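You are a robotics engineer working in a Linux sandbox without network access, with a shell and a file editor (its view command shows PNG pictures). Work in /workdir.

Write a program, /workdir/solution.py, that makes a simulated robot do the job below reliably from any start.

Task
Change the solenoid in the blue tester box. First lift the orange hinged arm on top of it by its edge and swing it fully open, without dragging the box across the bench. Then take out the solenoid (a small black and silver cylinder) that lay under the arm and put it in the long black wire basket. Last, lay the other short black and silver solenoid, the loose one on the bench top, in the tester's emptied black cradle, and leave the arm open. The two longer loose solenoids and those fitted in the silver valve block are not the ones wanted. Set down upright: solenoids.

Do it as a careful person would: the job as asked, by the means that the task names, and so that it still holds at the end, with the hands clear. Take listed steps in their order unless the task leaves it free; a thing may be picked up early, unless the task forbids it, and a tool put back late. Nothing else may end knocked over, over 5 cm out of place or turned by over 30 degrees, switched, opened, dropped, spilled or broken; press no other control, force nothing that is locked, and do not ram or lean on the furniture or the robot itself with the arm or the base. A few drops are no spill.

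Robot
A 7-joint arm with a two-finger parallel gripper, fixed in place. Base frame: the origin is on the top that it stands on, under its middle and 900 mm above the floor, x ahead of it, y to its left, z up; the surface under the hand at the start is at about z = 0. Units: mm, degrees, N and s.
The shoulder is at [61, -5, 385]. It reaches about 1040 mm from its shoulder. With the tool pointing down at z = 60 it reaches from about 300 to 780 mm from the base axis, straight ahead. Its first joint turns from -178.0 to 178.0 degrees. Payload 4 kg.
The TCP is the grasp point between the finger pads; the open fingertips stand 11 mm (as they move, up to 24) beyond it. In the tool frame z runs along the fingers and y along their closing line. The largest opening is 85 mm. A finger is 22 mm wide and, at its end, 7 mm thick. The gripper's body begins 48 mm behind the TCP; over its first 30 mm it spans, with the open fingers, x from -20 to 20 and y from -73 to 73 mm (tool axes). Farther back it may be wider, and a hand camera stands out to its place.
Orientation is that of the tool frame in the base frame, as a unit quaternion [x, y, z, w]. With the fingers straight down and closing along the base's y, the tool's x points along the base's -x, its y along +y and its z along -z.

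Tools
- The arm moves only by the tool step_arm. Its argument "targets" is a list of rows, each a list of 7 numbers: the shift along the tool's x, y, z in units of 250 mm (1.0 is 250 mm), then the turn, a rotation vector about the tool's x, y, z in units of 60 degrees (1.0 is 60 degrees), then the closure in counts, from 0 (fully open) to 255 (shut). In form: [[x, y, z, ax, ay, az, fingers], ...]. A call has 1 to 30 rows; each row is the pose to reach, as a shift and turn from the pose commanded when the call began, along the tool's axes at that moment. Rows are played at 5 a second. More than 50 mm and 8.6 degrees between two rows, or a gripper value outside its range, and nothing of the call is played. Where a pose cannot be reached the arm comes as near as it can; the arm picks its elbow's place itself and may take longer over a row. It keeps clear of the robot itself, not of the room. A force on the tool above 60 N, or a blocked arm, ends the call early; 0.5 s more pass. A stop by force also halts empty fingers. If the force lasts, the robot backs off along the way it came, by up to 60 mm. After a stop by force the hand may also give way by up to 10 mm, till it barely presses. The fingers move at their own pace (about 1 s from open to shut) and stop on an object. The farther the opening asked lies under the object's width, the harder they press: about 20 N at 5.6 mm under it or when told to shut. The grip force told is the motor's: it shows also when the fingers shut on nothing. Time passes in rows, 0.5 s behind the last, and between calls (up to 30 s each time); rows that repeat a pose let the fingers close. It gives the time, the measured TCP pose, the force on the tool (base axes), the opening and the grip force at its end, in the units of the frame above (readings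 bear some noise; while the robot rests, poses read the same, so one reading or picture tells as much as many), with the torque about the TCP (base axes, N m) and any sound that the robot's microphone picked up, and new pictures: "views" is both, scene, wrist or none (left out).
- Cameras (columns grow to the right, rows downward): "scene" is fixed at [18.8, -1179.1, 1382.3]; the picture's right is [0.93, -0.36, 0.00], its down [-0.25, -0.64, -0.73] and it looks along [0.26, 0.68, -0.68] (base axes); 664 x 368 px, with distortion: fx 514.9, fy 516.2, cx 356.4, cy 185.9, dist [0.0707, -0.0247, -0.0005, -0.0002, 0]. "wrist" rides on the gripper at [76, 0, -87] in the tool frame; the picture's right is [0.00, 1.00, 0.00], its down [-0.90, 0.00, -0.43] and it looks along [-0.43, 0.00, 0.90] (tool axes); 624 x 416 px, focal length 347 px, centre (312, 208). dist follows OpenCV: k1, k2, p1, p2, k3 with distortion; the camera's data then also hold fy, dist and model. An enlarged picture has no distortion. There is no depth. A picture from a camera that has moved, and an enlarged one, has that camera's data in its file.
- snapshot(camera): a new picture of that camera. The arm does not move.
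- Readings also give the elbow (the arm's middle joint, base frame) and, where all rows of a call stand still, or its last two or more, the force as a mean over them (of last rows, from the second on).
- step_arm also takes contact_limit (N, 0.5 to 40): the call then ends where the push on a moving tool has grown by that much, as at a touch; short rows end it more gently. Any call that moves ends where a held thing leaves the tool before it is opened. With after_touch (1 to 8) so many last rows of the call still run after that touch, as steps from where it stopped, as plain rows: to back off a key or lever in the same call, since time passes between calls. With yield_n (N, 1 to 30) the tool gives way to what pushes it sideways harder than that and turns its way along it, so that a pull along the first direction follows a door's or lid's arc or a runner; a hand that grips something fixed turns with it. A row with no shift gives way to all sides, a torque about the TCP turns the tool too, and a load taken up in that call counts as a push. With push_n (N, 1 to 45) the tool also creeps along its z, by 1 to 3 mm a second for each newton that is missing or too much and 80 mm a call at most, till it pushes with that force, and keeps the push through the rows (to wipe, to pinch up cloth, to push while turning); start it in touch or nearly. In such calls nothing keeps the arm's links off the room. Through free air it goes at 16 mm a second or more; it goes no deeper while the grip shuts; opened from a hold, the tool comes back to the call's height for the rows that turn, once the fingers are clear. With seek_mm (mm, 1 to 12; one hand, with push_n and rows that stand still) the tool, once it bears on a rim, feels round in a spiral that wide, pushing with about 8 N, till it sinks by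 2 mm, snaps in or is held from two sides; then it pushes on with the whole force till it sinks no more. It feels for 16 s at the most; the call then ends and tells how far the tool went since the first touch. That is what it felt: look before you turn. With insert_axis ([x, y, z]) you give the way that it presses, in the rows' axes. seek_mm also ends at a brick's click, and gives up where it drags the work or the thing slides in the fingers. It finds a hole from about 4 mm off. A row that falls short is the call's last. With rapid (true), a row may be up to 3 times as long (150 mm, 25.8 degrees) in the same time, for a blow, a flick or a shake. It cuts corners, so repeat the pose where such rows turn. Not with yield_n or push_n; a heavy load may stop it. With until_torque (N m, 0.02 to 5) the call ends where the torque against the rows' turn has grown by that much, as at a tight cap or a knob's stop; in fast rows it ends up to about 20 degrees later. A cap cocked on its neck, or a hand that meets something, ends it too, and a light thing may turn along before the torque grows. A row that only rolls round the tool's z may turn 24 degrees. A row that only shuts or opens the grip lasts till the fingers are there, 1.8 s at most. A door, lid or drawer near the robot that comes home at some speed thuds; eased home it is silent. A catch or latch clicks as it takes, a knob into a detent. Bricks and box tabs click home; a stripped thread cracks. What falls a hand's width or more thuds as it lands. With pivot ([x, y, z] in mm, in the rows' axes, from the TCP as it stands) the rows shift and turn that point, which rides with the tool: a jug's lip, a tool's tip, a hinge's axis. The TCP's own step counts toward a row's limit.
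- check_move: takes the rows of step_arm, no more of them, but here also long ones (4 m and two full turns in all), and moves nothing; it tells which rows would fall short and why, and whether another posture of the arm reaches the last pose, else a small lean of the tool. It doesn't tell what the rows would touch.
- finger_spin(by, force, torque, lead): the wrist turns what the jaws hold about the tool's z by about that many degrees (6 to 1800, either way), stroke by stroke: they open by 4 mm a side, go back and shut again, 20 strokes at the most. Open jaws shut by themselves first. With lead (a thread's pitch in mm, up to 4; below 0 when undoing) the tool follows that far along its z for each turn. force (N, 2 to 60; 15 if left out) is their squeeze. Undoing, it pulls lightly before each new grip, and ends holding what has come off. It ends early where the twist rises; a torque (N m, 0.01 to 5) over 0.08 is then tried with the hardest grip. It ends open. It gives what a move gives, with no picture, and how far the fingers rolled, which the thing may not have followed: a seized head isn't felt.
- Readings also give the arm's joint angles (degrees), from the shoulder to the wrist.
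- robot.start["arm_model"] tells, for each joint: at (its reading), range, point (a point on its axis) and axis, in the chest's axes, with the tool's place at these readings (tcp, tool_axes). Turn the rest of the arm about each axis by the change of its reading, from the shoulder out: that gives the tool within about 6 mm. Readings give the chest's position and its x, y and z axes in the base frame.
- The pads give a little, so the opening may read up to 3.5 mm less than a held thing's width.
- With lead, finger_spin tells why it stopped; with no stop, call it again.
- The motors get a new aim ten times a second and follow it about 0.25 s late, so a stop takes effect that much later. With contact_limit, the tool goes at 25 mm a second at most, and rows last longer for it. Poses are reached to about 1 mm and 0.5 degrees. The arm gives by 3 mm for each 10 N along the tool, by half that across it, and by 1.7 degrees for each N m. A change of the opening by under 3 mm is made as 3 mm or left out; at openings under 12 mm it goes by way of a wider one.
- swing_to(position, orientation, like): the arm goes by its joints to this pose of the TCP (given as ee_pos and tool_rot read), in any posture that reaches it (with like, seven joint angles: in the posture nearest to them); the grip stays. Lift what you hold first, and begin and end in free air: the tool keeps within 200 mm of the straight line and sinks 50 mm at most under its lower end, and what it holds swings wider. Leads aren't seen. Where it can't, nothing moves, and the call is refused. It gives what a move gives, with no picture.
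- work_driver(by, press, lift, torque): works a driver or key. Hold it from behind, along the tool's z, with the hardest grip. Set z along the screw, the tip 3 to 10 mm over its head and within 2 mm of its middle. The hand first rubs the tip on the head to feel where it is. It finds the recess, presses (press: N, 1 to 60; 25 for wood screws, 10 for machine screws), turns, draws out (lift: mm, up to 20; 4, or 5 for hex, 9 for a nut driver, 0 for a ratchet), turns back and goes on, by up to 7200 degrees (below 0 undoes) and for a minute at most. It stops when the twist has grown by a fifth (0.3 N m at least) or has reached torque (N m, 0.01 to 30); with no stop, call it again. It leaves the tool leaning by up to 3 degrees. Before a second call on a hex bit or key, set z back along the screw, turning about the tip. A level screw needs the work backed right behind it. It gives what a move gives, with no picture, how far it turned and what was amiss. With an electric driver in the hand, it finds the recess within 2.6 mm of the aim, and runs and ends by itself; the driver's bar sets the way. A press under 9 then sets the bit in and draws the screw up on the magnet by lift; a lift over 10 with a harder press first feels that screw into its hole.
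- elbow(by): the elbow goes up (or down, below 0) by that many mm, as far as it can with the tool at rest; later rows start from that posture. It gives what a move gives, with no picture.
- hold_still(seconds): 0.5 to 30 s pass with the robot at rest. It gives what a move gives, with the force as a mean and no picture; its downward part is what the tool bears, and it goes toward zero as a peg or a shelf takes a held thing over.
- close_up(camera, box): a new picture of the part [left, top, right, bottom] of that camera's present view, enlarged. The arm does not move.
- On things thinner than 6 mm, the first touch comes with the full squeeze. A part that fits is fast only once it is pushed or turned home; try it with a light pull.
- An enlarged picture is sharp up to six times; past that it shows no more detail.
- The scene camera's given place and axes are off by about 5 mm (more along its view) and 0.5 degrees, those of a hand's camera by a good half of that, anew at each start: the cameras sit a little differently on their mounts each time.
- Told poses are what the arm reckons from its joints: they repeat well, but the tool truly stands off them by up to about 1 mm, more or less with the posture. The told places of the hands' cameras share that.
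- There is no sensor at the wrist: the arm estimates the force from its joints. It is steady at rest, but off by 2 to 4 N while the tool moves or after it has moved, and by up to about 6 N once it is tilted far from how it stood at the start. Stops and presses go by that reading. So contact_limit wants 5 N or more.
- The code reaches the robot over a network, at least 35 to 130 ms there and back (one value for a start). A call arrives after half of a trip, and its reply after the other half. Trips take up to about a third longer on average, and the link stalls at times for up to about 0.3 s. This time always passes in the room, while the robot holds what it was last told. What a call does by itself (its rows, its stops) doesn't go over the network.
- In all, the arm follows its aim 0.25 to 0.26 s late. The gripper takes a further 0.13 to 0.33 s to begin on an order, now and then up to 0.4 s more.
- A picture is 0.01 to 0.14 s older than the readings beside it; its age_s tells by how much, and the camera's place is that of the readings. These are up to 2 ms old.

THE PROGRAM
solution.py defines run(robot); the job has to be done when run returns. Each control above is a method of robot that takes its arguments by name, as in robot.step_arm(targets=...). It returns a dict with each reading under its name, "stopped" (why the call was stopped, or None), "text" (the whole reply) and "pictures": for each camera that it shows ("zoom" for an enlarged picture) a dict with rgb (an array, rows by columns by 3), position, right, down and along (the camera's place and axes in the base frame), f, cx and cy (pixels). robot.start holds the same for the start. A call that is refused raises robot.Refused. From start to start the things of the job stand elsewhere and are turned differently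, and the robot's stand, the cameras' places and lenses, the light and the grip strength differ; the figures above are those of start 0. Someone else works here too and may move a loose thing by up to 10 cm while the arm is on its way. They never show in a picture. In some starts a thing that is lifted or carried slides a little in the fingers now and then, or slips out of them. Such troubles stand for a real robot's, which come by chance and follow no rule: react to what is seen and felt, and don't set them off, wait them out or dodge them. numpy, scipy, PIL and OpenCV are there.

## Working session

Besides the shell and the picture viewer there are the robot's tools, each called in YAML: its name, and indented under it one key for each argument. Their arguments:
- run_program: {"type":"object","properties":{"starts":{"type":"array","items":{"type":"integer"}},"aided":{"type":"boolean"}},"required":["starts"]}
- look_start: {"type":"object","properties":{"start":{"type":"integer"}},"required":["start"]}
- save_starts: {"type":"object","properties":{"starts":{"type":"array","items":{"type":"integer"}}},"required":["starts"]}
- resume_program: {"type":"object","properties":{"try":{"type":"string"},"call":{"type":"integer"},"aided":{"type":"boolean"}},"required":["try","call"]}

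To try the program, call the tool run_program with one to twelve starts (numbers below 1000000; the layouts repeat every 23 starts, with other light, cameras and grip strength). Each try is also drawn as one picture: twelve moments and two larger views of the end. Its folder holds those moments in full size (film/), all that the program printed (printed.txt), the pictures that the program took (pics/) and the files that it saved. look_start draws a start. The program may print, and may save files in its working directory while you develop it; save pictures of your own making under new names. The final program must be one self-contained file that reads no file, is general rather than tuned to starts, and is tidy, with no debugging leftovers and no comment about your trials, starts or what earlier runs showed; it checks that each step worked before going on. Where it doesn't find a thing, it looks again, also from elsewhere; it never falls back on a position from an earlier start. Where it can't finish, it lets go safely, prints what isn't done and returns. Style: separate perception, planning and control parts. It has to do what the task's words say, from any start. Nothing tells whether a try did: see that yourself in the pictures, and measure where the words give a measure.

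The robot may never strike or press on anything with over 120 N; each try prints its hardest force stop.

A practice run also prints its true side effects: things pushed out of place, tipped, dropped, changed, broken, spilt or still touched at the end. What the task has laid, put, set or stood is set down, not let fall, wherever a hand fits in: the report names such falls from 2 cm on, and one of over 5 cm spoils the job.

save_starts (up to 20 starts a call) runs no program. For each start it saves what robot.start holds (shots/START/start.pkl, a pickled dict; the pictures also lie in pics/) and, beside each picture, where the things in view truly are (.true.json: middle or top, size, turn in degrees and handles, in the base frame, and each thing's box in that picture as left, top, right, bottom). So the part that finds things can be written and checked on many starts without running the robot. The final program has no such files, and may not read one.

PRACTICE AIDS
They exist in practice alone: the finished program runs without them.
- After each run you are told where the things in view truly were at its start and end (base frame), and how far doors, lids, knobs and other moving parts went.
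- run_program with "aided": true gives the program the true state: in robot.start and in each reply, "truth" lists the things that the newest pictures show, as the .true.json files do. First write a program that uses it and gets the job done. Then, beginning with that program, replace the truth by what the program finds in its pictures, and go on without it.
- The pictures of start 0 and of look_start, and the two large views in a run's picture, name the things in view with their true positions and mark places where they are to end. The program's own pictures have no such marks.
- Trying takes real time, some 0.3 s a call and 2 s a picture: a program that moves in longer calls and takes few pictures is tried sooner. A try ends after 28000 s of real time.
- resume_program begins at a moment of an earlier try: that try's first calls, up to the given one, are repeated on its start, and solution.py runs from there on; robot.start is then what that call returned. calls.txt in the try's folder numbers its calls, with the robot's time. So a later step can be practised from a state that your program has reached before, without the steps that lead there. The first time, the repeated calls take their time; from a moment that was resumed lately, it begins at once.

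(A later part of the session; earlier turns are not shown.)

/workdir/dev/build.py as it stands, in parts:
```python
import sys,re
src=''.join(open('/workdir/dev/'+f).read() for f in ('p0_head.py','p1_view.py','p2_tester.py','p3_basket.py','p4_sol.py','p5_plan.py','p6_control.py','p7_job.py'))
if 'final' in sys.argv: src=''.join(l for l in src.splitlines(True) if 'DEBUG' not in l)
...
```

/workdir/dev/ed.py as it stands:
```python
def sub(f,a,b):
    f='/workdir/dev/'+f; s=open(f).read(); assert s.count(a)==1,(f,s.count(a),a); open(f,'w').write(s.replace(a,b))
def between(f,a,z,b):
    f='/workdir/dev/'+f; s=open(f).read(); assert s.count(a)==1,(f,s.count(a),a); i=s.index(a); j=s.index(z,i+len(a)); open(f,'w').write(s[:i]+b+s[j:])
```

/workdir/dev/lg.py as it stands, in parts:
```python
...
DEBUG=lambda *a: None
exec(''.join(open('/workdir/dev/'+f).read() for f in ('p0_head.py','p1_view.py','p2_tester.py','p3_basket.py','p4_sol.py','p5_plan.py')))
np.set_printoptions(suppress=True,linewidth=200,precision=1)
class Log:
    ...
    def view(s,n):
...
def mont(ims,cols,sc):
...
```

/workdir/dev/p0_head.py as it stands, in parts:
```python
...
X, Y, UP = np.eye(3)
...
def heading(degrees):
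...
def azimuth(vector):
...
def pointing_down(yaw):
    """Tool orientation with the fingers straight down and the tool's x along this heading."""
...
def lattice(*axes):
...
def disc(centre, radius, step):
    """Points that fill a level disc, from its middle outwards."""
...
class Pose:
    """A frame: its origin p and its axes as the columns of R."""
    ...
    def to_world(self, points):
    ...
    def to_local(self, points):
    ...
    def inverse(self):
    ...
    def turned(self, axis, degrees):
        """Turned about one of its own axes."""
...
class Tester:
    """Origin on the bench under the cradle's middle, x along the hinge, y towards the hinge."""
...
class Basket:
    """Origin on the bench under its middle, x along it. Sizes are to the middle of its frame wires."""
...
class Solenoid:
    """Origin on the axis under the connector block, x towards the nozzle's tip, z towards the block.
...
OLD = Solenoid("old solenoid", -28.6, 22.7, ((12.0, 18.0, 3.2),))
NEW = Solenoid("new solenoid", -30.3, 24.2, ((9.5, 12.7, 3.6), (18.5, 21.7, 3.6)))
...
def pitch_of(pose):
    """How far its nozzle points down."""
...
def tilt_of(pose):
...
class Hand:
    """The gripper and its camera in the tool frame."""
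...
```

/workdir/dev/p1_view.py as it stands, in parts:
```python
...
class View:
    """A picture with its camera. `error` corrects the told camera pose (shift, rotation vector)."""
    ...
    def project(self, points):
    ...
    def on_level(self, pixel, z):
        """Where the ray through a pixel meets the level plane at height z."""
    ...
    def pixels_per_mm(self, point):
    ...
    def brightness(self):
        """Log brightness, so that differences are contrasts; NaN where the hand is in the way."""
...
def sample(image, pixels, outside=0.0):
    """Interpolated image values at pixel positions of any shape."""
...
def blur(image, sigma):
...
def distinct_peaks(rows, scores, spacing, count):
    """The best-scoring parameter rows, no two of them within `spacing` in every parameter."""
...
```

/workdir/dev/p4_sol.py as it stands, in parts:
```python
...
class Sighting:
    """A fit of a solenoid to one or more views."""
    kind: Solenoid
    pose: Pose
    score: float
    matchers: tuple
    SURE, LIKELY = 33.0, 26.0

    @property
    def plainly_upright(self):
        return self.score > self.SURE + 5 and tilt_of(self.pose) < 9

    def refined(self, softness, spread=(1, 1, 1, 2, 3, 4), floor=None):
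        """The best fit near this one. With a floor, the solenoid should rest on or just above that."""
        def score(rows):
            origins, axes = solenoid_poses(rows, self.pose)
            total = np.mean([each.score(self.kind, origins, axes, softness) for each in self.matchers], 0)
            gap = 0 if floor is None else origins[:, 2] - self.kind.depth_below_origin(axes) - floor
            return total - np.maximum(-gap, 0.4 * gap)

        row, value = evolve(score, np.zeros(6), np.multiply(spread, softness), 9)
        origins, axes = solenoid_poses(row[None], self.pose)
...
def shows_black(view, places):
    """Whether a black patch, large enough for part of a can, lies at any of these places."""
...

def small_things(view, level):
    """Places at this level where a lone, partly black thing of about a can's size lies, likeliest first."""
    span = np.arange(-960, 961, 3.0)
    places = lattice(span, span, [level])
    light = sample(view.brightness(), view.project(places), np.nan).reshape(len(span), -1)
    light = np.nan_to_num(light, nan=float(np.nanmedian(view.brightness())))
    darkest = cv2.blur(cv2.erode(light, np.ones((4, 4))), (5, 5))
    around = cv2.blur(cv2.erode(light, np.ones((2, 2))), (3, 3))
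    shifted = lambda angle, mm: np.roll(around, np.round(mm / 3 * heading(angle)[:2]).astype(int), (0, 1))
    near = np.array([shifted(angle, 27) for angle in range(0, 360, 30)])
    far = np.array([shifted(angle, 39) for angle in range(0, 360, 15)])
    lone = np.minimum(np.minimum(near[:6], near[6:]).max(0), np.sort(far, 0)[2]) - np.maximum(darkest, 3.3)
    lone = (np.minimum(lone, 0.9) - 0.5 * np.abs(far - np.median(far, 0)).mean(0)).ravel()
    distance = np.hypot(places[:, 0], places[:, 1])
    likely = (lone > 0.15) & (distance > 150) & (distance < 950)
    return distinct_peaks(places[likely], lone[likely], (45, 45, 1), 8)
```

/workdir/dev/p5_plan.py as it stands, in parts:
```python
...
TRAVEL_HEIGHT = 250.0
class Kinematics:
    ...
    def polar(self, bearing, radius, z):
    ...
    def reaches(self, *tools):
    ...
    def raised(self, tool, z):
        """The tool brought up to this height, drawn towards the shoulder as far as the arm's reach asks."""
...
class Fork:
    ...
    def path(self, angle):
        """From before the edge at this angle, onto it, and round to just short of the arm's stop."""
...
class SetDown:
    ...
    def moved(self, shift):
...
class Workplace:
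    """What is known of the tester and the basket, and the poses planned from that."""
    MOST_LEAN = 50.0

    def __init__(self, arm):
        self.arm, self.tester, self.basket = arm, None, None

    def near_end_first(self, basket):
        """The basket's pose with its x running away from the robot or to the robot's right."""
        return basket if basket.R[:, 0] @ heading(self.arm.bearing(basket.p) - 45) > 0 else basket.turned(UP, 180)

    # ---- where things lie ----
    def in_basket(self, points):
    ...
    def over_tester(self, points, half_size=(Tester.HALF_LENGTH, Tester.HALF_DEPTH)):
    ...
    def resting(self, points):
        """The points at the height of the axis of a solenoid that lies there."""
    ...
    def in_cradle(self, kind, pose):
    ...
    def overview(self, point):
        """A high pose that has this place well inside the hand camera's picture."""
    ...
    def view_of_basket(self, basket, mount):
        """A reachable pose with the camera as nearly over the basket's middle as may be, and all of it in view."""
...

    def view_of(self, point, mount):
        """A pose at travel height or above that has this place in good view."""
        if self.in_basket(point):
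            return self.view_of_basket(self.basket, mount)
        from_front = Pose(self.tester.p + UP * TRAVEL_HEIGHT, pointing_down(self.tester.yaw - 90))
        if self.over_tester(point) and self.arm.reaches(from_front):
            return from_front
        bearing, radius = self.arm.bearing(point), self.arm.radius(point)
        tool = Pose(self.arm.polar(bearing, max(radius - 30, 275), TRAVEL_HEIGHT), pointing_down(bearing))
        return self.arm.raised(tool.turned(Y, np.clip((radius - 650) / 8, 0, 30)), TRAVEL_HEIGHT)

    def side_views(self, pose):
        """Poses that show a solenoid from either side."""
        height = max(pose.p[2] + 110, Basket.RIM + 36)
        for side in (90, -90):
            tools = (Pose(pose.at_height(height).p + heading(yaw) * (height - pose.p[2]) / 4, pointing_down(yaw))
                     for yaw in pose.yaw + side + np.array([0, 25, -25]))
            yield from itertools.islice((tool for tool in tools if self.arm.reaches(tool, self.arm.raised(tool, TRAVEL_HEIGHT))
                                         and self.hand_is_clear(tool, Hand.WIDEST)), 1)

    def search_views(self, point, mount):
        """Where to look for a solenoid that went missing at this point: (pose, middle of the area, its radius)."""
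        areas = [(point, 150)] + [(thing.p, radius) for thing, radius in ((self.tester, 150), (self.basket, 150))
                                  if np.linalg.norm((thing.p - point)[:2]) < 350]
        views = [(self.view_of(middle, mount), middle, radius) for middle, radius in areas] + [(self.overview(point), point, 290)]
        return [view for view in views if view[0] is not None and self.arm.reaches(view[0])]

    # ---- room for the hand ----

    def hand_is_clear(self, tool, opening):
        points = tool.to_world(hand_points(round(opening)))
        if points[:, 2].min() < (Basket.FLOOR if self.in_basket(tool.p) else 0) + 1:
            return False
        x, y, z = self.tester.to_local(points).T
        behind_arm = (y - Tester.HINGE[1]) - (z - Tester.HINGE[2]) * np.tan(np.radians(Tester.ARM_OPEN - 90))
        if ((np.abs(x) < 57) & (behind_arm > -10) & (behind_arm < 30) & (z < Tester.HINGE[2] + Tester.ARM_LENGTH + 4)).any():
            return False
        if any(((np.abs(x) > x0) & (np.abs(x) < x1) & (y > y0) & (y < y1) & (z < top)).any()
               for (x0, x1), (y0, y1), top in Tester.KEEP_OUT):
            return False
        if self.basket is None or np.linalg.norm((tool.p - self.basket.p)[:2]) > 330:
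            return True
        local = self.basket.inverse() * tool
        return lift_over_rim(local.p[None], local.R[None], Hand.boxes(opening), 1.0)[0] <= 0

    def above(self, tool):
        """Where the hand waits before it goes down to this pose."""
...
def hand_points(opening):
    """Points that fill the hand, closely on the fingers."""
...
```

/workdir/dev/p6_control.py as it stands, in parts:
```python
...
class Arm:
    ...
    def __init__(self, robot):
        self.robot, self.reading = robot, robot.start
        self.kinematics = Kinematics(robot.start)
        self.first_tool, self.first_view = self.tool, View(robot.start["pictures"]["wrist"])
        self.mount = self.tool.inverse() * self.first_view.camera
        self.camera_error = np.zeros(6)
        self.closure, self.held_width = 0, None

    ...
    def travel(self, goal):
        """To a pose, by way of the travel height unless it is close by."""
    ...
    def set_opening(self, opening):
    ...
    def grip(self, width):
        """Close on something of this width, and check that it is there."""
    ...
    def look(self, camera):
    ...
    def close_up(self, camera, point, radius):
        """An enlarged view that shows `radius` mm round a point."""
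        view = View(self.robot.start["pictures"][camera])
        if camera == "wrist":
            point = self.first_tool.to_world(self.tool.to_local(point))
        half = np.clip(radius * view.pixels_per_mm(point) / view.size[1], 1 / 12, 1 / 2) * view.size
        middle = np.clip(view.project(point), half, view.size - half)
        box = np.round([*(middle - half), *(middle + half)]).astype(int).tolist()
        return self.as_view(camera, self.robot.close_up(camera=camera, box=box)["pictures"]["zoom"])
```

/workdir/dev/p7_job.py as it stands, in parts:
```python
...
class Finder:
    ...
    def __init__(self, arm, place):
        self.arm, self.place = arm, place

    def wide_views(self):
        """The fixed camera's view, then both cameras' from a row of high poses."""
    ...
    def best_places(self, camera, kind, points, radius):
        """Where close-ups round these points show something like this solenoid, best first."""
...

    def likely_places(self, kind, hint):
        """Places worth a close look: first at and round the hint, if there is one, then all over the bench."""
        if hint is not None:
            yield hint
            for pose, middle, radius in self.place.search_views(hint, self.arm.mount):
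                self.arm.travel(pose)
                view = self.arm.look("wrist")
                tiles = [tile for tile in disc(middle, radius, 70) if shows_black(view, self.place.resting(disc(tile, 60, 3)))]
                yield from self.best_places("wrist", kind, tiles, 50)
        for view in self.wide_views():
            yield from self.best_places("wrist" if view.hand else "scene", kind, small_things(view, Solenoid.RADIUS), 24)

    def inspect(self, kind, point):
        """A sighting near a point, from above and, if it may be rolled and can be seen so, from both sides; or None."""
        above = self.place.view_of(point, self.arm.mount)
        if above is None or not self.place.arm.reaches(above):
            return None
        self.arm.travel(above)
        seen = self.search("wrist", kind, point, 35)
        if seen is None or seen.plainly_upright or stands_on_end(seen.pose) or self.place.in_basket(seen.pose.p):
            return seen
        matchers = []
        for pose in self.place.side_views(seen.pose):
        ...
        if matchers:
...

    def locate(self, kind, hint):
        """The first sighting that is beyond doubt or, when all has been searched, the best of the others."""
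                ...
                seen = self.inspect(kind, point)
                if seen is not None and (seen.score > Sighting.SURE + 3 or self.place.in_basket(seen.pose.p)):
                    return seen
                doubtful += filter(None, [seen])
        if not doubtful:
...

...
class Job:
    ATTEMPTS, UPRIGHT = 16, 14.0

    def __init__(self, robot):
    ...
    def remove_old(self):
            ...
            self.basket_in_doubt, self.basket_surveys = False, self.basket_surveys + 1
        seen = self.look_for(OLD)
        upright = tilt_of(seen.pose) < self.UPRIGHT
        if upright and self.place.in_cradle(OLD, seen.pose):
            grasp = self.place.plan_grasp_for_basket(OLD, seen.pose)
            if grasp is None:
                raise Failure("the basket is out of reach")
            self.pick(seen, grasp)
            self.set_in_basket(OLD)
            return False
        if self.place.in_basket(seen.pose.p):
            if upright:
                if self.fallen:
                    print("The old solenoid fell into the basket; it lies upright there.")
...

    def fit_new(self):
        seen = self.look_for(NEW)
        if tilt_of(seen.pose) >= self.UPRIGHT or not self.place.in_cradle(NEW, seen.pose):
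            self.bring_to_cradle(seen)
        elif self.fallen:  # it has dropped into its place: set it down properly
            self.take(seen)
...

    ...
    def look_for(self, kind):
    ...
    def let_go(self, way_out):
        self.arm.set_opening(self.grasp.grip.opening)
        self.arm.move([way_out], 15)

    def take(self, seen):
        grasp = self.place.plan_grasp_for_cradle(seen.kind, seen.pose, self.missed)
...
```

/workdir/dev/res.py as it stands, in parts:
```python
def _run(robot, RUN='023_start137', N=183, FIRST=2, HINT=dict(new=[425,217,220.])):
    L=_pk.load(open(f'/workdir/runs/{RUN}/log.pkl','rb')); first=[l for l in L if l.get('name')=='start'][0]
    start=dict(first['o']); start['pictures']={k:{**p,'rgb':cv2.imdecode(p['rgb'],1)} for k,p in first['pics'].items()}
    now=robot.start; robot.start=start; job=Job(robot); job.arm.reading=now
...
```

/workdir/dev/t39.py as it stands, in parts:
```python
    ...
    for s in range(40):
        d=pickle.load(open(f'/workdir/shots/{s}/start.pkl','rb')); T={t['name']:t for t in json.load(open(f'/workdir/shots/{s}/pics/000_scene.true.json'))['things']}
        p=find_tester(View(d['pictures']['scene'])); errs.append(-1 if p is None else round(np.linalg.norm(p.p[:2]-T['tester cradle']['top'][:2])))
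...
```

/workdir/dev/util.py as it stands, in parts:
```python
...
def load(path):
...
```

View /workdir/m.png

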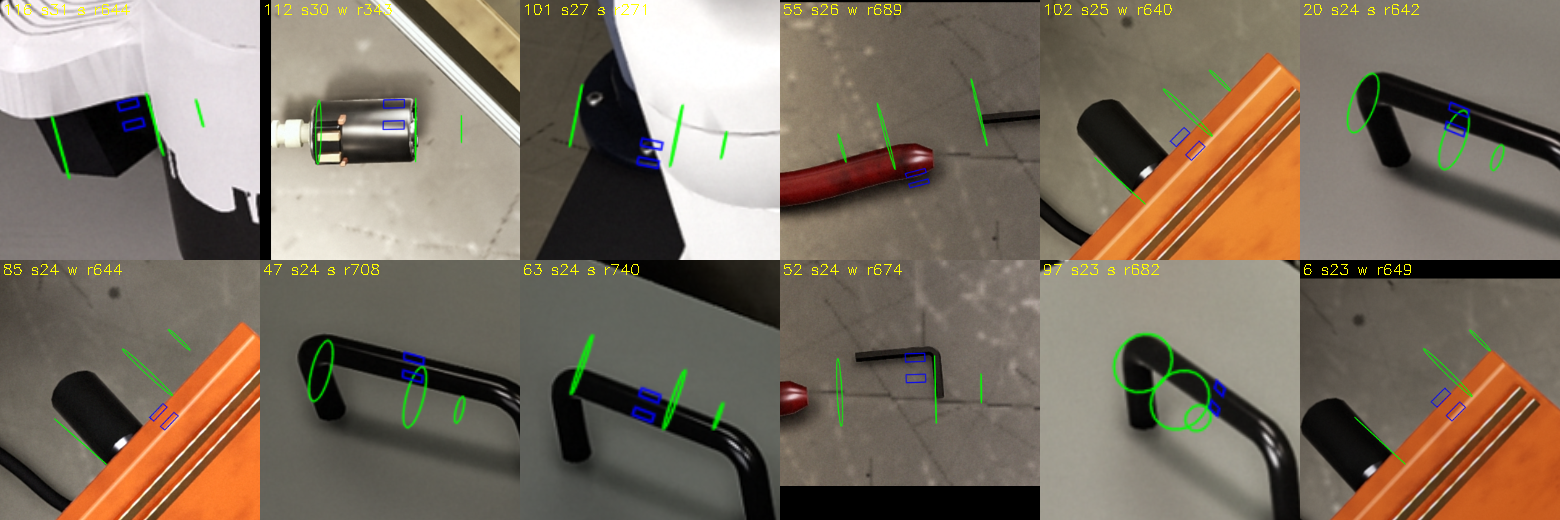

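```bash
cd /workdir/dev; cat > t49.py <<'E'
from lg import *
ims=[]
for s in range(23):
    st=pickle.load(open(f'/workdir/shots/{s}/start.pkl','rb')); v=View(st['pictures']['scene'])
    xs=np.arange(1150,-350,-4.); ys=np.arange(500,-1100,-4.)
    P=lattice(xs,ys,[15]); im=sample(v.rgb.astype(np.float32),v.project(P)).reshape(len(xs),len(ys),3).astype(np.uint8)[:,:,::-1].copy()
    c=(int(500/4),int(1150/4)); cv2.circle(im,c,int(950/4),(0,255,0),1); cv2.circle(im,c,int(800/4),(0,255,255),1); cv2.putText(im,str(s),(4,22),0,.7,(0,255,255),2); ims.append(im)
mont(ims[:12],4,1); import shutil; shutil.copy('/workdir/m.png','/workdir/m2.png'); mont(ims[12:],4,1)
E
python t49.py
```

```text
(no output)
```

View /workdir/m2.png

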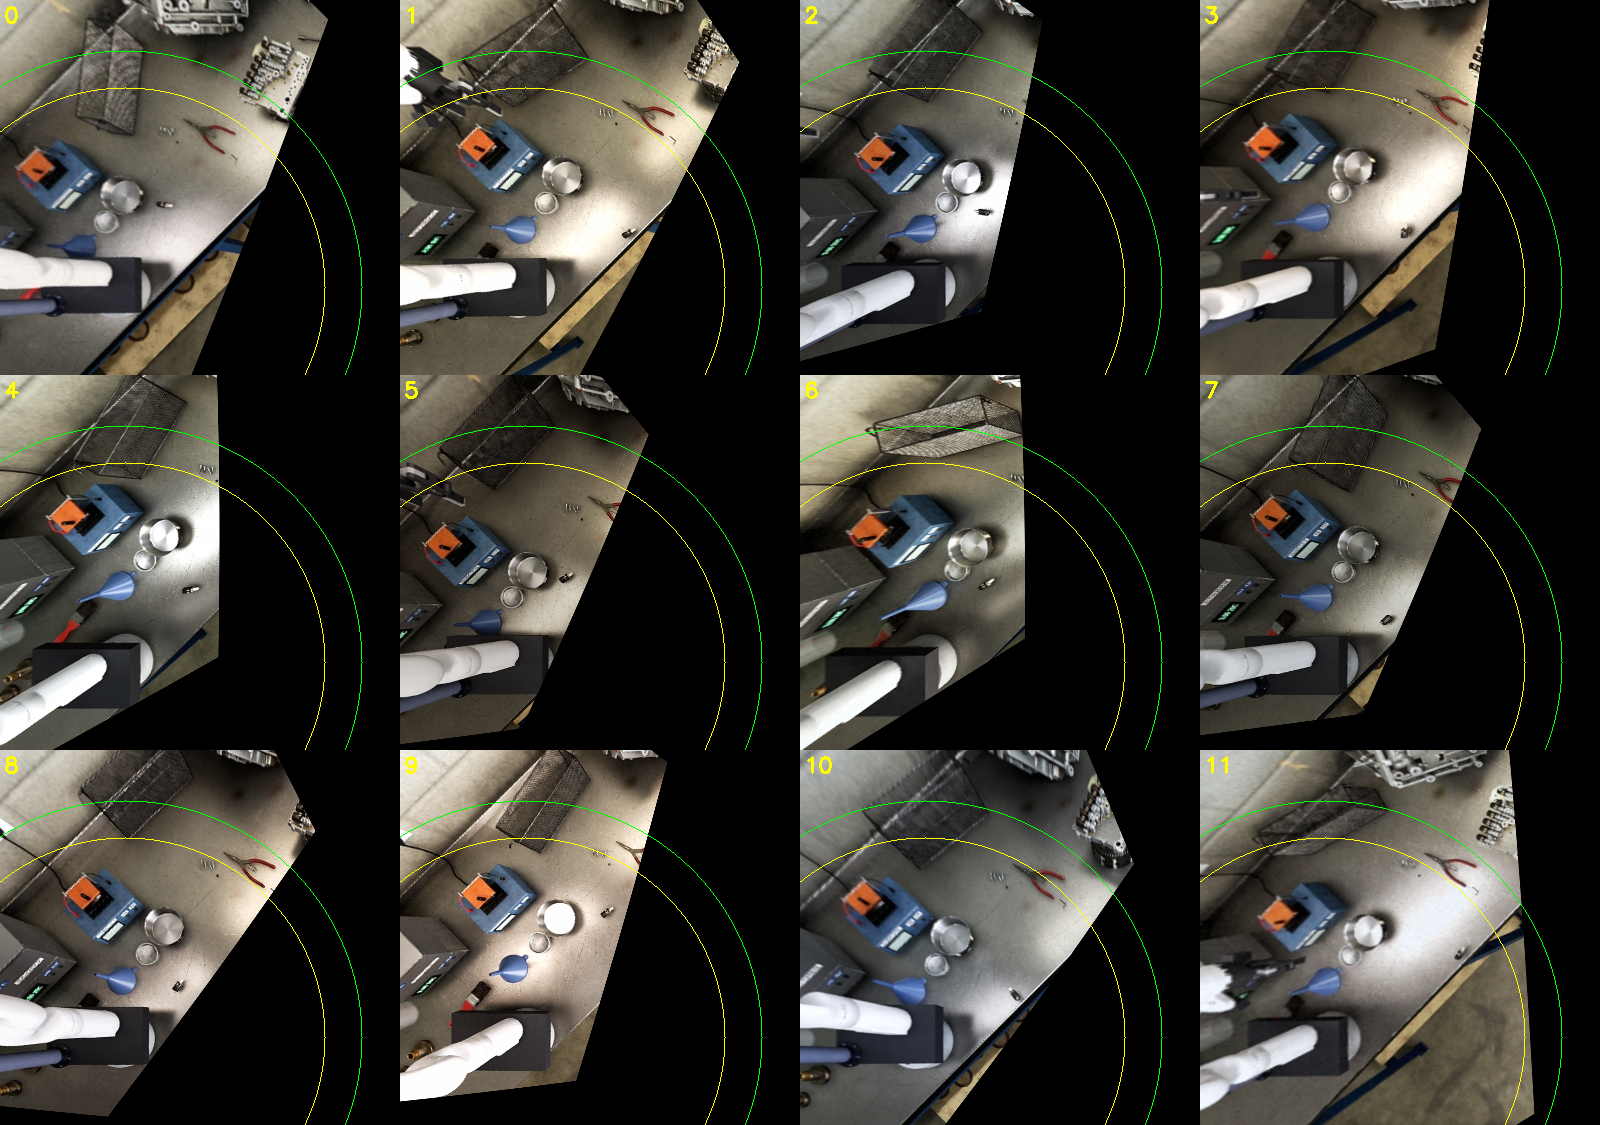

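```bash
cd /workdir/dev; grep -v -E '^  #|^fit|^kinds' ../runs/025_start9/debug.txt | cut -c1-130 | tail -42; cat ../runs/025_start9/printed.txt | tail -8
```

```text
basket short 0.54 0.00 [-0.4 1.0 1.3]
   truth spare [839.0 -41.0 19.0] 149.0 tilt 0 [4.0 35.0]
grasp 0.04 54.5 [-0.0 -0.0 -103.3]
confirm [504.3 -328.7 11.0] -49.3 0.81 0.37 45.8
  joint [503.6 -329.1 12.2] -49.5 0.81 0.18 46.8
grip 54.1 19.2
   truth lock- [503.0 -326.0 65.0] -50.0 tilt 1 [49.0 81.0]
   truth lock- [474.0 30.0 15.0] 138.0 tilt 164 [-7.0 38.0]
TESTDROP new solenoid [564.0 1.3 250.4]
SETBACK test drop
sides 2 [471.8 29.5 19.6] 138.5 -17.6 179.4 24.6
sides 2 [471.8 29.6 19.6] 138.6 -17.6 179.4 25.6
sides 2 [472.0 29.8 19.3] 138.2 -17.0 -178.8 26.0
grasp 644.5 36.9 [29.4 5.5 64.7]
confirm [471.2 30.4 17.5] 137.8 -19.8 171.1 40.9
  joint [472.0 29.9 19.0] 138.3 -17.3 -179.5 28.3
grip 36.0 17.1
   truth lock- [475.0 29.0 66.0] 138.0 tilt 164 [43.0 88.0]
   truth lock- [469.0 20.0 27.0] 145.0 tilt 90 [0.0 54.0]
TESTDROP new solenoid [509.9 51.9 238.9]
SETBACK test drop
grasp 500.6 10.4 [-6.6 7.5 41.2]
confirm [466.4 15.1 30.1] 58.6 -87.1 -159.2 22.0
SETBACK the new solenoid is no longer where it was
grasp 501.1 10.4 [-6.6 7.5 -138.8]
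confirm [466.7 15.1 31.2] -89.5 -89.6 -27.0 41.7
  joint [467.0 15.1 30.6] -109.5 -89.7 -6.73 41.6
grip 10.4 20.7
   truth lock- [470.0 20.0 77.0] -32.0 tilt 90 [50.0 104.0]
   truth lock- [495.0 39.0 201.0] 80.0 tilt 88 [171.0 231.0]
   truth lock- [546.0 88.0 201.0] 135.0 tilt 46 [170.0 231.0]
refit [-0.6 -0.2] 0.00 0.48
in hand [0.6 1.2 0.9] [-4.6 0.5 3.5] 9.30
   rolled 16.9 11.3
   slid [0.9 1.1 0.7]
   truth lock- [546.0 88.0 160.0] 136.0 tilt 46 [130.0 191.0]
   truth lock- [546.0 88.0 132.0] 135.0 tilt 46 [101.0 163.0]
   truth lock- [546.0 88.0 109.0] 136.0 tilt 46 [79.0 140.0]
cradle short 0.39 0.00 [-0.8 0.3 0.9]
   truth lock- [537.0 98.0 95.0] 137.0 tilt 0 [79.0 110.0]
refit [-0.2 -0.2] 0.00 0.78
arm 107.0 0.96
Trying again: the solenoid slipped out of the fingers.
Trying again: test drop.
Trying again: test drop.
Trying again: test drop.
Trying again: test drop.
Trying again: the new solenoid is no longer where it was.
Done: the old solenoid is in the basket, the new one in the cradle, and the orange arm is open.
```

```bash
cd /workdir/dev; cat > /tmp/e.py <<'E'
import sys; sys.path.insert(0,'/workdir/dev')
from ed import *
f='p4_sol.py'
s=open('/workdir/dev/'+f).read(); i=s.index('def small_things(view, level):')
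s=s[:i]+'''def lone_dark_patches(view, image, level):
    """Places at this level where an image in the view's pixels has a lone dark patch of about a can's size, likeliest first."""
    span = np.arange(-900, 901, 3.0)
    places = lattice(span, span, [level])
    light = np.nan_to_num(sample(image, view.project(places), np.nan).reshape(len(span), -1), nan=float(np.nanmedian(image)))
    darkest = cv2.blur(cv2.erode(light, np.ones((4, 4))), (5, 5))
    around = cv2.blur(cv2.erode(light, np.ones((2, 2))), (3, 3))
    shifted = lambda angle, mm: np.roll(around, np.round(mm / 3 * heading(angle)[:2]).astype(int), (0, 1))
    near = np.array([shifted(angle, 27) for angle in range(0, 360, 30)])
    far = np.array([shifted(angle, 39) for angle in range(0, 360, 15)])
    lone = np.minimum(np.minimum(near[:6], near[6:]).max(0), np.sort(far, 0)[2]) - np.maximum(darkest, 3.3)
    lone = (np.minimum(lone, 0.9) - 0.5 * np.abs(far - np.median(far, 0)).mean(0)).ravel()
    distance = np.hypot(places[:, 0], places[:, 1])
    likely = (lone > 0.15) & (distance > 150) & (distance < 880)
    return distinct_peaks(places[likely], lone[likely], (45, 45, 1), 8)


def small_things(view):
    """Places on the bench that may hold a solenoid."""
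    return lone_dark_patches(view, view.brightness(), Solenoid.RADIUS)


def small_changes(view, earlier):
    """Places on the bench where something small has come or gone between two views of the fixed camera."""
    change = np.abs(blur(view.brightness() - earlier.brightness(), 0.8))
    return lone_dark_patches(view, 5 - 1.5 * change, Solenoid.RADIUS)
'''
open('/workdir/dev/'+f,'w').write(s)
E
python /tmp/e.py; cat > t50.py <<'E'
from lg import *
tot=[0,0,0]
for d in sorted(glob.glob('/workdir/runs/0*')):
    run=d.split('/')[-1]
    if run[:3] not in('014','015','016','017','018','025'): continue
    try: L=Log(run)
    except Exception: continue
    p=dict(L.calls[0]['pics']['scene']); p['rgb']=cv2.imdecode(p['rgb'],1); first=View(p); T0=L.calls[0]['T']; done=set()
    for n,c in L.calls.items():
        if c['name']!='snapshot' or c['kw']['camera']!='scene': continue
        for t in c['o'].get('truth') or []:
            if t['name'] not in('spare solenoid','lock-up solenoid') or t['centre'][2]>45 or t['centre'][2]<0: continue
            P=np.array(t['centre'])
            if t['name'] in T0 and np.linalg.norm(P-T0[t['name']]['centre'])<30: continue
            key=tuple((P//10).tolist())
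            if key in done: continue
            done.add(key); v=L.view(n); rank=lambda ps: next((i for i,q in enumerate(ps) if np.linalg.norm((q-P)[:2])<35),None)
            a,b=small_things(v),small_changes(v,first); print(run,n,t['name'][:5],P,'things',rank(a),len(a),'changes',rank(b),len(b))
E
export OMP_NUM_THREADS=1; time python t50.py
```

```text
014_start24 112 spare [ 528. -328.   15.] things 0 8 changes 0 8
014_start24 129 spare [ 568. -250.   11.] things 0 8 changes 0 8
014_start24 168 spare [815. -20.  19.] things None 8 changes None 8
014_start24 190 lock- [ 257. -335.   16.] things 0 8 changes 0 8
014_start24 207 lock- [ 265. -337.   16.] things 0 8 changes 0 8
014_start25 114 lock- [ 520. -377.   16.] things 0 8 changes 0 8
014_start25 132 lock- [ 517. -375.   16.] things 0 8 changes 0 8
014_start25 189 lock- [822.   7.  15.] things None 8 changes 3 8
014_start28 108 spare [ 383. -356.   11.] things 0 8 changes 0 8
014_start28 152 lock- [ 474. -387.   16.] things 6 8 changes 1 8
014_start28 171 lock- [ 421. -300.   14.] things 0 8 changes 1 8
014_start32 133 lock- [ 490. -289.   11.] things 1 8 changes None 8
014_start35 71 spare [676. 119.  12.] things None 8 changes 0 8
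014_start35 110 spare [ 495. -319.   14.] things 3 8 changes 1 8
014_start35 168 spare [736. -56.  20.] things 6 8 changes None 8
014_start35 194 lock- [ 478. -321.   12.] things 1 8 changes 1 8
014_start35 215 lock- [ 443. -392.   11.] things None 8 changes None 8
014_start35 271 lock- [ 438. -202.   29.] things None 8 changes 0 8
014_start38 89 spare [297. -37.  12.] things 2 8 changes 0 8
014_start38 108 spare [ 441. -421.   11.] things 1 8 changes 0 8
014_start38 148 spare [287.  16.  12.] things 1 8 changes 5 8
014_start38 166 spare [838.  -6.  16.] things None 8 changes 0 8
014_start38 194 lock- [ 597. -313.   15.] things 0 8 changes 0 8
014_start38 214 lock- [ 420. -392.   11.] things 0 8 changes 0 8
014_start38 236 lock- [609. 203.  11.] things None 8 changes 7 8
014_start38 256 lock- [384. -10.  12.] things None 8 changes 2 8
014_start38 275 spare [855. -11.  19.] things 3 8 changes 0 8
014_start38 275 lock- [812. -10.  19.] things 3 8 changes None 8
015_start0 54 spare [771. -42.  19.] things None 8 changes None 8
015_start10 65 spare [783. -26.  19.] things None 8 changes 3 8
015_start3 54 spare [882.   2.  19.] things None 8 changes None 8
015_start7 71 spare [805. -83.  19.] things None 8 changes 7 8
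016_start1 52 spare [809. -11.  20.] things None 8 changes 1 8
016_start13 53 spare [ 857. -161.   19.] things None 8 changes 6 8
016_start2 54 spare [854. -41.  19.] things None 8 changes 7 8
016_start4 56 spare [843. -80.  19.] things None 8 changes 1 8
016_start7 57 spare [805. -88.  19.] things None 8 changes None 8
016_start8 60 spare [933. -53.  19.] things None 8 changes None 8
017_start0 59 spare [754. -44.  19.] things None 8 changes None 8
017_start10 209 spare [756. -21.  19.] things None 8 changes 0 8
017_start11 58 spare [836.  26.  20.] things None 8 changes None 8
017_start14 61 spare [878. -42.  19.] things None 8 changes 4 8
017_start16 54 spare [827.  54.  19.] things None 8 changes 3 8
017_start18 52 spare [900. -72.  19.] things None 8 changes None 8
017_start19 53 spare [878.   2.  19.] things None 8 changes 1 8
017_start6 96 spare [ 914. -109.   19.] things None 8 changes None 8
018_start11 59 spare [825.  26.  20.] things None 8 changes None 8
018_start16 58 spare [831.  45.  19.] things None 8 changes 0 8
018_start17 54 spare [935. -36.  19.] things None 8 changes None 8
018_start19 54 spare [874. -84.  19.] things None 8 changes 1 8
018_start3 57 spare [903.  -5.  19.] things None 8 changes None 8
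018_start33 57 spare [779. -31.  19.] things None 8 changes 2 8
025_start0 101 spare [748. -42.  19.] things None 8 changes None 8
025_start12 282 spare [770. -92.  19.] things None 8 changes None 8
025_start13 53 spare [ 833. -123.   19.] things None 8 changes 0 8
025_start5 55 spare [798. 121.  19.] things None 8 changes 2 8
025_start8 180 spare [803. -99.  14.] things None 8 changes None 8
025_start9 465 spare [839. -41.  19.] things None 8 changes None 8
025_start9 561 lock- [474.  30.  15.] things None 8 changes 3 8
025_start9 773 lock- [469.  20.  27.] things None 8 changes 2 8
real	0m24.504s
user	0m20.624s
sys	0m3.630s
```

```bash
cd /workdir/dev; cat > t51.py <<'E'
from lg import *
ims=[]
for run,n,P in (('025_start8',180,[803,-99,14]),('014_start32',133,[490,-289,11]),('014_start35',215,[443,-392,11])):
    L=Log(run); p=dict(L.calls[0]['pics']['scene']); p['rgb']=cv2.imdecode(p['rgb'],1); first=View(p); v=L.view(n)
    ch=np.abs(blur(v.brightness()-first.brightness(),0.8)); im=np.ascontiguousarray(v.rgb[:,:,::-1]); d=cv2.cvtColor(np.clip(ch*400,0,255).astype(np.uint8),cv2.COLOR_GRAY2BGR)
    for q in small_changes(v,first): cv2.circle(d,tuple(v.project(q).astype(int).tolist()),9,(0,0,255),1)
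    for k in (im,d): cv2.circle(k,tuple(v.project(np.array(P)).astype(int).tolist()),14,(0,255,0),1)
    ims+=[im,d]
mont(ims,2,1)
E
python t51.py
```

```text
(no output)
```

View /workdir/m.png

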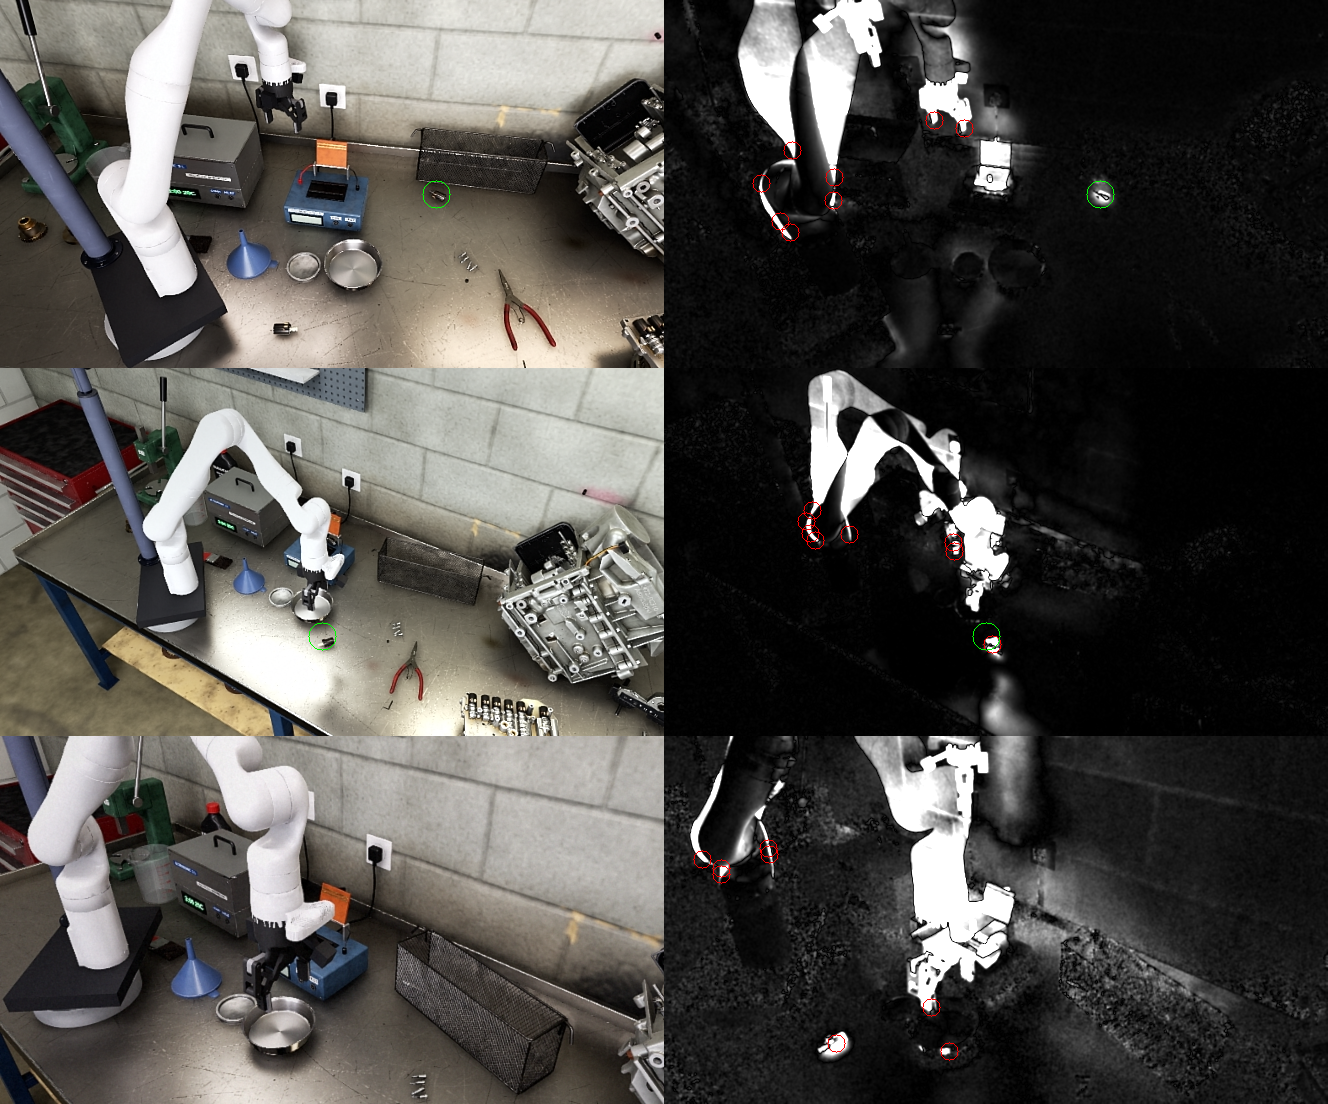

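```bash
cd /workdir/dev; cat > /tmp/e.py <<'E'
import sys; sys.path.insert(0,'/workdir/dev')
from ed import *
f='p4_sol.py'
s=open('/workdir/dev/'+f).read(); i=s.index('def lone_dark_patches(')
s=s[:i]+'''def within_grasp(places):
    distance = np.hypot(places[..., 0], places[..., 1])
    return (distance > 150) & (distance < 900)


def small_things(view):
    """Places on the bench where a lone, partly black thing of about a can's size lies, likeliest first."""
    span = np.arange(-960, 961, 3.0)
    places = lattice(span, span, [Solenoid.RADIUS])
    light = sample(view.brightness(), view.project(places), np.nan).reshape(len(span), -1)
    light = np.nan_to_num(light, nan=float(np.nanmedian(view.brightness())))
    darkest = cv2.blur(cv2.erode(light, np.ones((4, 4))), (5, 5))
    around = cv2.blur(cv2.erode(light, np.ones((2, 2))), (3, 3))
    shifted = lambda angle, mm: np.roll(around, np.round(mm / 3 * heading(angle)[:2]).astype(int), (0, 1))
    near = np.array([shifted(angle, 27) for angle in range(0, 360, 30)])
    far = np.array([shifted(angle, 39) for angle in range(0, 360, 15)])
    lone = np.minimum(np.minimum(near[:6], near[6:]).max(0), np.sort(far, 0)[2]) - np.maximum(darkest, 3.3)
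    lone = (np.minimum(lone, 0.9) - 0.5 * np.abs(far - np.median(far, 0)).mean(0)).ravel()
    likely = (lone > 0.15) & within_grasp(places)
    return distinct_peaks(places[likely], lone[likely], (45, 45, 1), 8)


def small_changes(view, earlier, near):
    """Places on the bench where something small has come or gone between two views of the fixed camera, nearest first."""
    change = blur(np.abs(blur(view.brightness() - earlier.brightness(), 0.7)), 1.0)
    _, _, sizes, middles = cv2.connectedComponentsWithStats((change > 0.2).astype(np.uint8))
    places = []
    for (_, _, width, height, area), middle in zip(sizes[1:], middles[1:]):
        place = view.on_level(middle, Solenoid.RADIUS)
        scale = view.pixels_per_mm(place)
        if max(width, height) < 110 * scale and area > 150 * scale ** 2 and within_grasp(place):
            places.append(place)
    return sorted(places, key=lambda place: np.linalg.norm(place - near))[:4]
'''
open('/workdir/dev/'+f,'w').write(s)
E
python /tmp/e.py; sed -i 's/small_changes(v,first)/small_changes(v,first,P+[120,-120,0])/' t50.py; sed -i "s/print(run,n,t\['name'\]\[:5\],P,'things',rank(a),len(a),'changes',rank(b),len(b))/print(run[:3]+run[9:],n,P[:2].astype(int),rank(a),rank(b),len(b),end=' | ')/" t50.py; python t50.py
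```

```text
01424 112 [ 528 -328] 0 0 4 | 01424 129 [ 568 -250] 0 0 4 | 01424 168 [815 -20] None 0 4 | 01424 190 [ 257 -335] 0 3 4 | 01424 207 [ 265 -337] 0 None 4 | 01425 114 [ 520 -377] 0 None 1 | 01425 132 [ 517 -375] 0 None 2 | 01425 189 [822   7] None None 4 | 01428 108 [ 383 -356] 0 None 4 | 01428 152 [ 474 -387] 6 None 4 | 01428 171 [ 421 -300] 0 None 4 | 01432 133 [ 490 -289] 1 None 4 | 01435 71 [676 119] None None 4 | 01435 110 [ 495 -319] 3 0 4 | 01435 168 [736 -56] 6 None 4 | 01435 194 [ 478 -321] 1 0 4 | 01435 215 [ 443 -392] None None 4 | 01435 271 [ 438 -202] None 0 4 | 01438 89 [297 -37] 2 1 4 | 01438 108 [ 441 -421] 1 0 4 | 01438 148 [287  16] 1 None 4 | 01438 166 [838  -6] None 0 4 | 01438 194 [ 597 -313] 0 0 4 | 01438 214 [ 420 -392] 0 0 4 | 01438 236 [609 203] None None 4 | 01438 256 [384 -10] None 1 4 | 01438 275 [855 -11] 4 None 4 | 01438 275 [812 -10] 4 None 4 | 0150 54 [771 -42] None 0 4 | 01510 65 [783 -26] None 0 4 | 0153 54 [882   2] None 0 4 | 0157 71 [805 -83] None 1 4 | 0161 52 [809 -11] None 0 2 | 01613 53 [ 857 -161] None 0 4 | 0162 54 [854 -41] None 0 4 | 0164 56 [843 -80] None None 4 | 0167 57 [805 -88] None 0 4 | 0168 60 [933 -53] None None 4 | 0170 59 [754 -44] None None 4 | 01710 209 [756 -21] None None 4 | 01711 58 [836  26] None None 4 | 01714 61 [878 -42] None 0 4 | 01716 54 [827  54] None 1 4 | 01718 52 [900 -72] None None 3 | 01719 53 [878   2] None 0 4 | 0176 96 [ 914 -109] None None 4 | 01811 59 [825  26] None None 4 | 01816 58 [831  45] None 0 4 | 01817 54 [935 -36] None None 4 | 01819 54 [874 -84] None 0 4 | 0183 57 [903  -5] None None 4 | 01833 57 [779 -31] None 0 4 | 0250 101 [748 -42] None None 4 | 02512 282 [770 -92] None None 4 | 02513 53 [ 833 -123] None 0 4 | 0255 55 [798 121] None 0 4 | 0258 180 [803 -99] None 0 3 | 0259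 465 [839 -41] None None 3 | 0259 561 [474  30] None 0 4 | 0259 773 [469  20] None 0 4 | 
```

```bash
cd /workdir/dev; cat > /tmp/e.py <<'E'
import sys; sys.path.insert(0,'/workdir/dev')
from ed import *
f='p7_job.py'
between(f,'    def likely_places(self, kind, hint):','    def inspect(','''    def likely_places(self, kind, hint):
        """Places worth a close look: first at and round the hint, if there is one, then all over the bench."""
        if hint is not None:
            yield hint
            for pose, middle, radius in self.place.search_views(hint, self.arm.mount):
                self.arm.travel(pose)
                yield from self.best_places("scene", kind, small_changes(self.arm.look("scene"), self.first_scene, hint), 24)
                view = self.arm.look("wrist")
                tiles = [tile for tile in disc(middle, radius, 70) if shows_black(view, self.place.resting(disc(tile, 60, 3)))]
                yield from self.best_places("wrist", kind, tiles, 50)
        for view in self.wide_views():
            yield from self.best_places("wrist" if view.hand else "scene", kind, small_things(view), 24)

''')
sub(f,'''        self.arm, self.place = arm, place
''','''        self.arm, self.place = arm, place
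        self.first_scene = arm.first_views["scene"]
''')
sub(f,'''                if seen is not None and (seen.score > Sighting.SURE + 3 or self.place.in_basket(seen.pose.p)):
                    return seen
''','''                if seen is not None and self.is_beyond_doubt(seen):
                    return seen
''')
sub(f,'''    def locate(self, kind, hint):''','''    def is_beyond_doubt(self, seen):
        """The basket's mesh lowers every score, so less is asked there."""
        if self.place.in_basket(seen.pose.p):
            return seen.upright or seen.score > Sighting.SURE
        return seen.score > Sighting.SURE + 3

    def locate(self, kind, hint):''')
sub(f,'''    ATTEMPTS, UPRIGHT = 16, 14.0
''','''    ATTEMPTS = 16
''')
between(f,'''        seen = self.look_for(OLD)
''','''            grasp = self.place.plan_grasp_for_basket''','''        try:
            seen = self.look_for(OLD)
        except Failure:
            if self.last_seen[OLD] is None or not self.place.in_basket(self.last_seen[OLD]):
                raise
            self.shortcomings.append("check the old solenoid (it went into the basket, but is not to be seen there)")
            return True
        if seen.upright and self.place.in_cradle(OLD, seen.pose):
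''')
sub(f,'''            if upright:
''','''            if seen.upright:
''')
sub(f,'''        if tilt_of(seen.pose) >= self.UPRIGHT or not self.place.in_cradle(NEW, seen.pose):''','''        if not (seen.upright and self.place.in_cradle(NEW, seen.pose)):''')
sub(f,'''        elif self.fallen:  # it has dropped into its place: set it down properly''','''        elif self.fallen:  # it has dropped or toppled into its place: set it down properly''')
sub(f,'''            self.arm.set_opening(self.grasp.grip.opening)
        self.let_go(self.place.above(tool))
''','''            self.arm.set_opening(self.grasp.grip.opening)
        self.fallen = abs(pitch_of(tool * self.grasp.held)) > 20
        self.let_go(self.place.above(tool))
''')
f='p4_sol.py'
sub(f,'''    @property
    def plainly_upright(self):''','''    @property
    def upright(self):
        return tilt_of(self.pose) < 14

    @property
    def plainly_upright(self):''')
f='p6_control.py'
sub(f,'''        self.first_tool, self.first_view = self.tool, View(robot.start["pictures"]["wrist"])
        self.mount = self.tool.inverse() * self.first_view.camera
''','''        self.first_tool = self.tool
        self.first_views = {camera: View(robot.start["pictures"][camera]) for camera in ("scene", "wrist")}
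        self.mount = self.tool.inverse() * self.first_views["wrist"].camera
''')
sub(f,'''        view = View(self.robot.start["pictures"][camera])
''','''        view = self.first_views[camera]
''')
f='p7_job.py'
sub(f,'''        self.first_scene = arm.first_views["scene"]
''','')
sub(f,'''                yield from self.best_places("scene", kind, small_changes(self.arm.look("scene"), self.first_scene, hint), 24)
''','''                changes = small_changes(self.arm.look("scene"), self.arm.first_views["scene"], hint)
                yield from self.best_places("scene", kind, changes, 24)
''')
f='p5_plan.py'
between(f,'    def view_of(self, point, mount):','    def side_views(','''    def view_of(self, point, mount):
        """A pose at travel height or above that has this place in good view."""
        if self.in_basket(point):
            return self.view_of_basket(self.basket, mount)
        for tool in self.views_round_tester(point):
            if self.arm.reaches(tool):
                return tool
        bearing, radius = self.arm.bearing(point), self.arm.radius(point)
        tool = Pose(self.arm.polar(bearing, max(radius - 30, 275), TRAVEL_HEIGHT), pointing_down(bearing))
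        return self.off_the_wall(self.arm.raised(tool.turned(Y, np.clip((radius - 650) / 8, 0, 30)), TRAVEL_HEIGHT))

    def views_round_tester(self, point):
        """For a place on or close by the tester: poses from which neither its open arm nor its sides are in the way."""
        half_size = np.array([Tester.HALF_LENGTH, Tester.HALF_DEPTH])
        if self.over_tester(point):
            yield Pose(self.tester.p + UP * TRAVEL_HEIGHT, pointing_down(self.tester.yaw - 90))
        elif self.over_tester(point, half_size + 45):
            local = self.tester.to_local(point)[:2]
            outwards = self.tester.yaw + azimuth(local - np.clip(local, -half_size, half_size))
            for aside in (0, 35, -35):
                yield Pose(np.append(point[:2], TRAVEL_HEIGHT), pointing_down(outwards + aside))

''')
sub(f,'''[(self.overview(point), point, 290)]''','''[(self.off_the_wall(self.overview(point)), point, 290)]''')
sub(f,'''        views = [(self.view_of(middle, mount), middle, radius) for middle, radius in areas] + [(self.off_the_wall(self.overview(point)), point, 290)]
''','''        views = [(self.view_of(middle, mount), middle, radius) for middle, radius in areas]
        views.append((self.off_the_wall(self.overview(point)), point, 290))
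''')
sub(f,'''    def hand_is_clear(self, tool, opening):
        points = tool.to_world(hand_points(round(opening)))
        if points[:, 2].min() < (Basket.FLOOR if self.in_basket(tool.p) else 0) + 1:
            return False
''','''    def too_far_back(self, tool):
        """How far the hand goes beyond the room that it may use behind the tester, which is plugged into a wall there."""
        return max(self.tester.to_local(tool.to_world(hand_points(round(Hand.WIDEST))))[:, 1].max() - self.ROOM_BEHIND, 0)

    def off_the_wall(self, tool):
        return tool.moved(-self.too_far_back(tool) * self.tester.R[:, 1])

    def hand_is_clear(self, tool, opening):
        points = tool.to_world(hand_points(round(opening)))
        if points[:, 2].min() < (Basket.FLOOR if self.in_basket(tool.p) else 0) + 1:
            return False
        if not self.in_basket(tool.p) and self.too_far_back(tool):
            return False
''')
sub(f,'''    MOST_LEAN = 50.0
''','''    MOST_LEAN, ROOM_BEHIND = 50.0, 270.0
''')
E
python /tmp/e.py; grep -n "first_view\b\|UPRIGHT\|small_things" p*.py; python build.py fuzz.py
python - <<'E'
import json,numpy as np
for s in range(23):
    t={x['name']:x for f in ('scene','wrist') for x in json.load(open(f'/workdir/shots/{s}/pics/000_{f}.true.json'))['things']}
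    T=t['solenoid tester']; a=np.radians(T['yaw']); R=np.array([[np.cos(a),-np.sin(a)],[np.sin(a),np.cos(a)]])
    loc=lambda k: ((np.array((t[k].get('centre') or t[k]['top'])[:2])-T['centre'][:2])@R).round().astype(int).tolist() if k in t else None
    print(s,T['centre'][:2],T['yaw'],'plug',loc('solenoid tester plug'),'basket',loc('mesh basket'),t['mesh basket']['yaw'],end=' | ' if s%2==0 else '\n')
E
```

```text
p4_sol.py:286:def small_things(view):
p7_job.py:136:            yield from self.best_places("wrist" if view.hand else "scene", kind, small_things(view), 24)
2126 lines
0 [438.0, 198.0] -45.0 plug [-40, 293] basket [411, 104] 173.0 | 1 [509.0, 57.0] -45.0 plug None basket [347, 161] -57.0
2 [509.0, 57.0] -45.0 plug [-40, 293] basket [384, 197] -38.0 | 3 [544.0, 92.0] -45.0 plug None basket [392, 185] 149.0
4 [580.0, 57.0] -45.0 plug None basket [353, 122] -30.0 | 5 [438.0, 198.0] -45.0 plug None basket [413, 205] -42.0Traceback (most recent call last):
  File "<stdin>", line 6, in <module>
KeyError: 'mesh basket'
```

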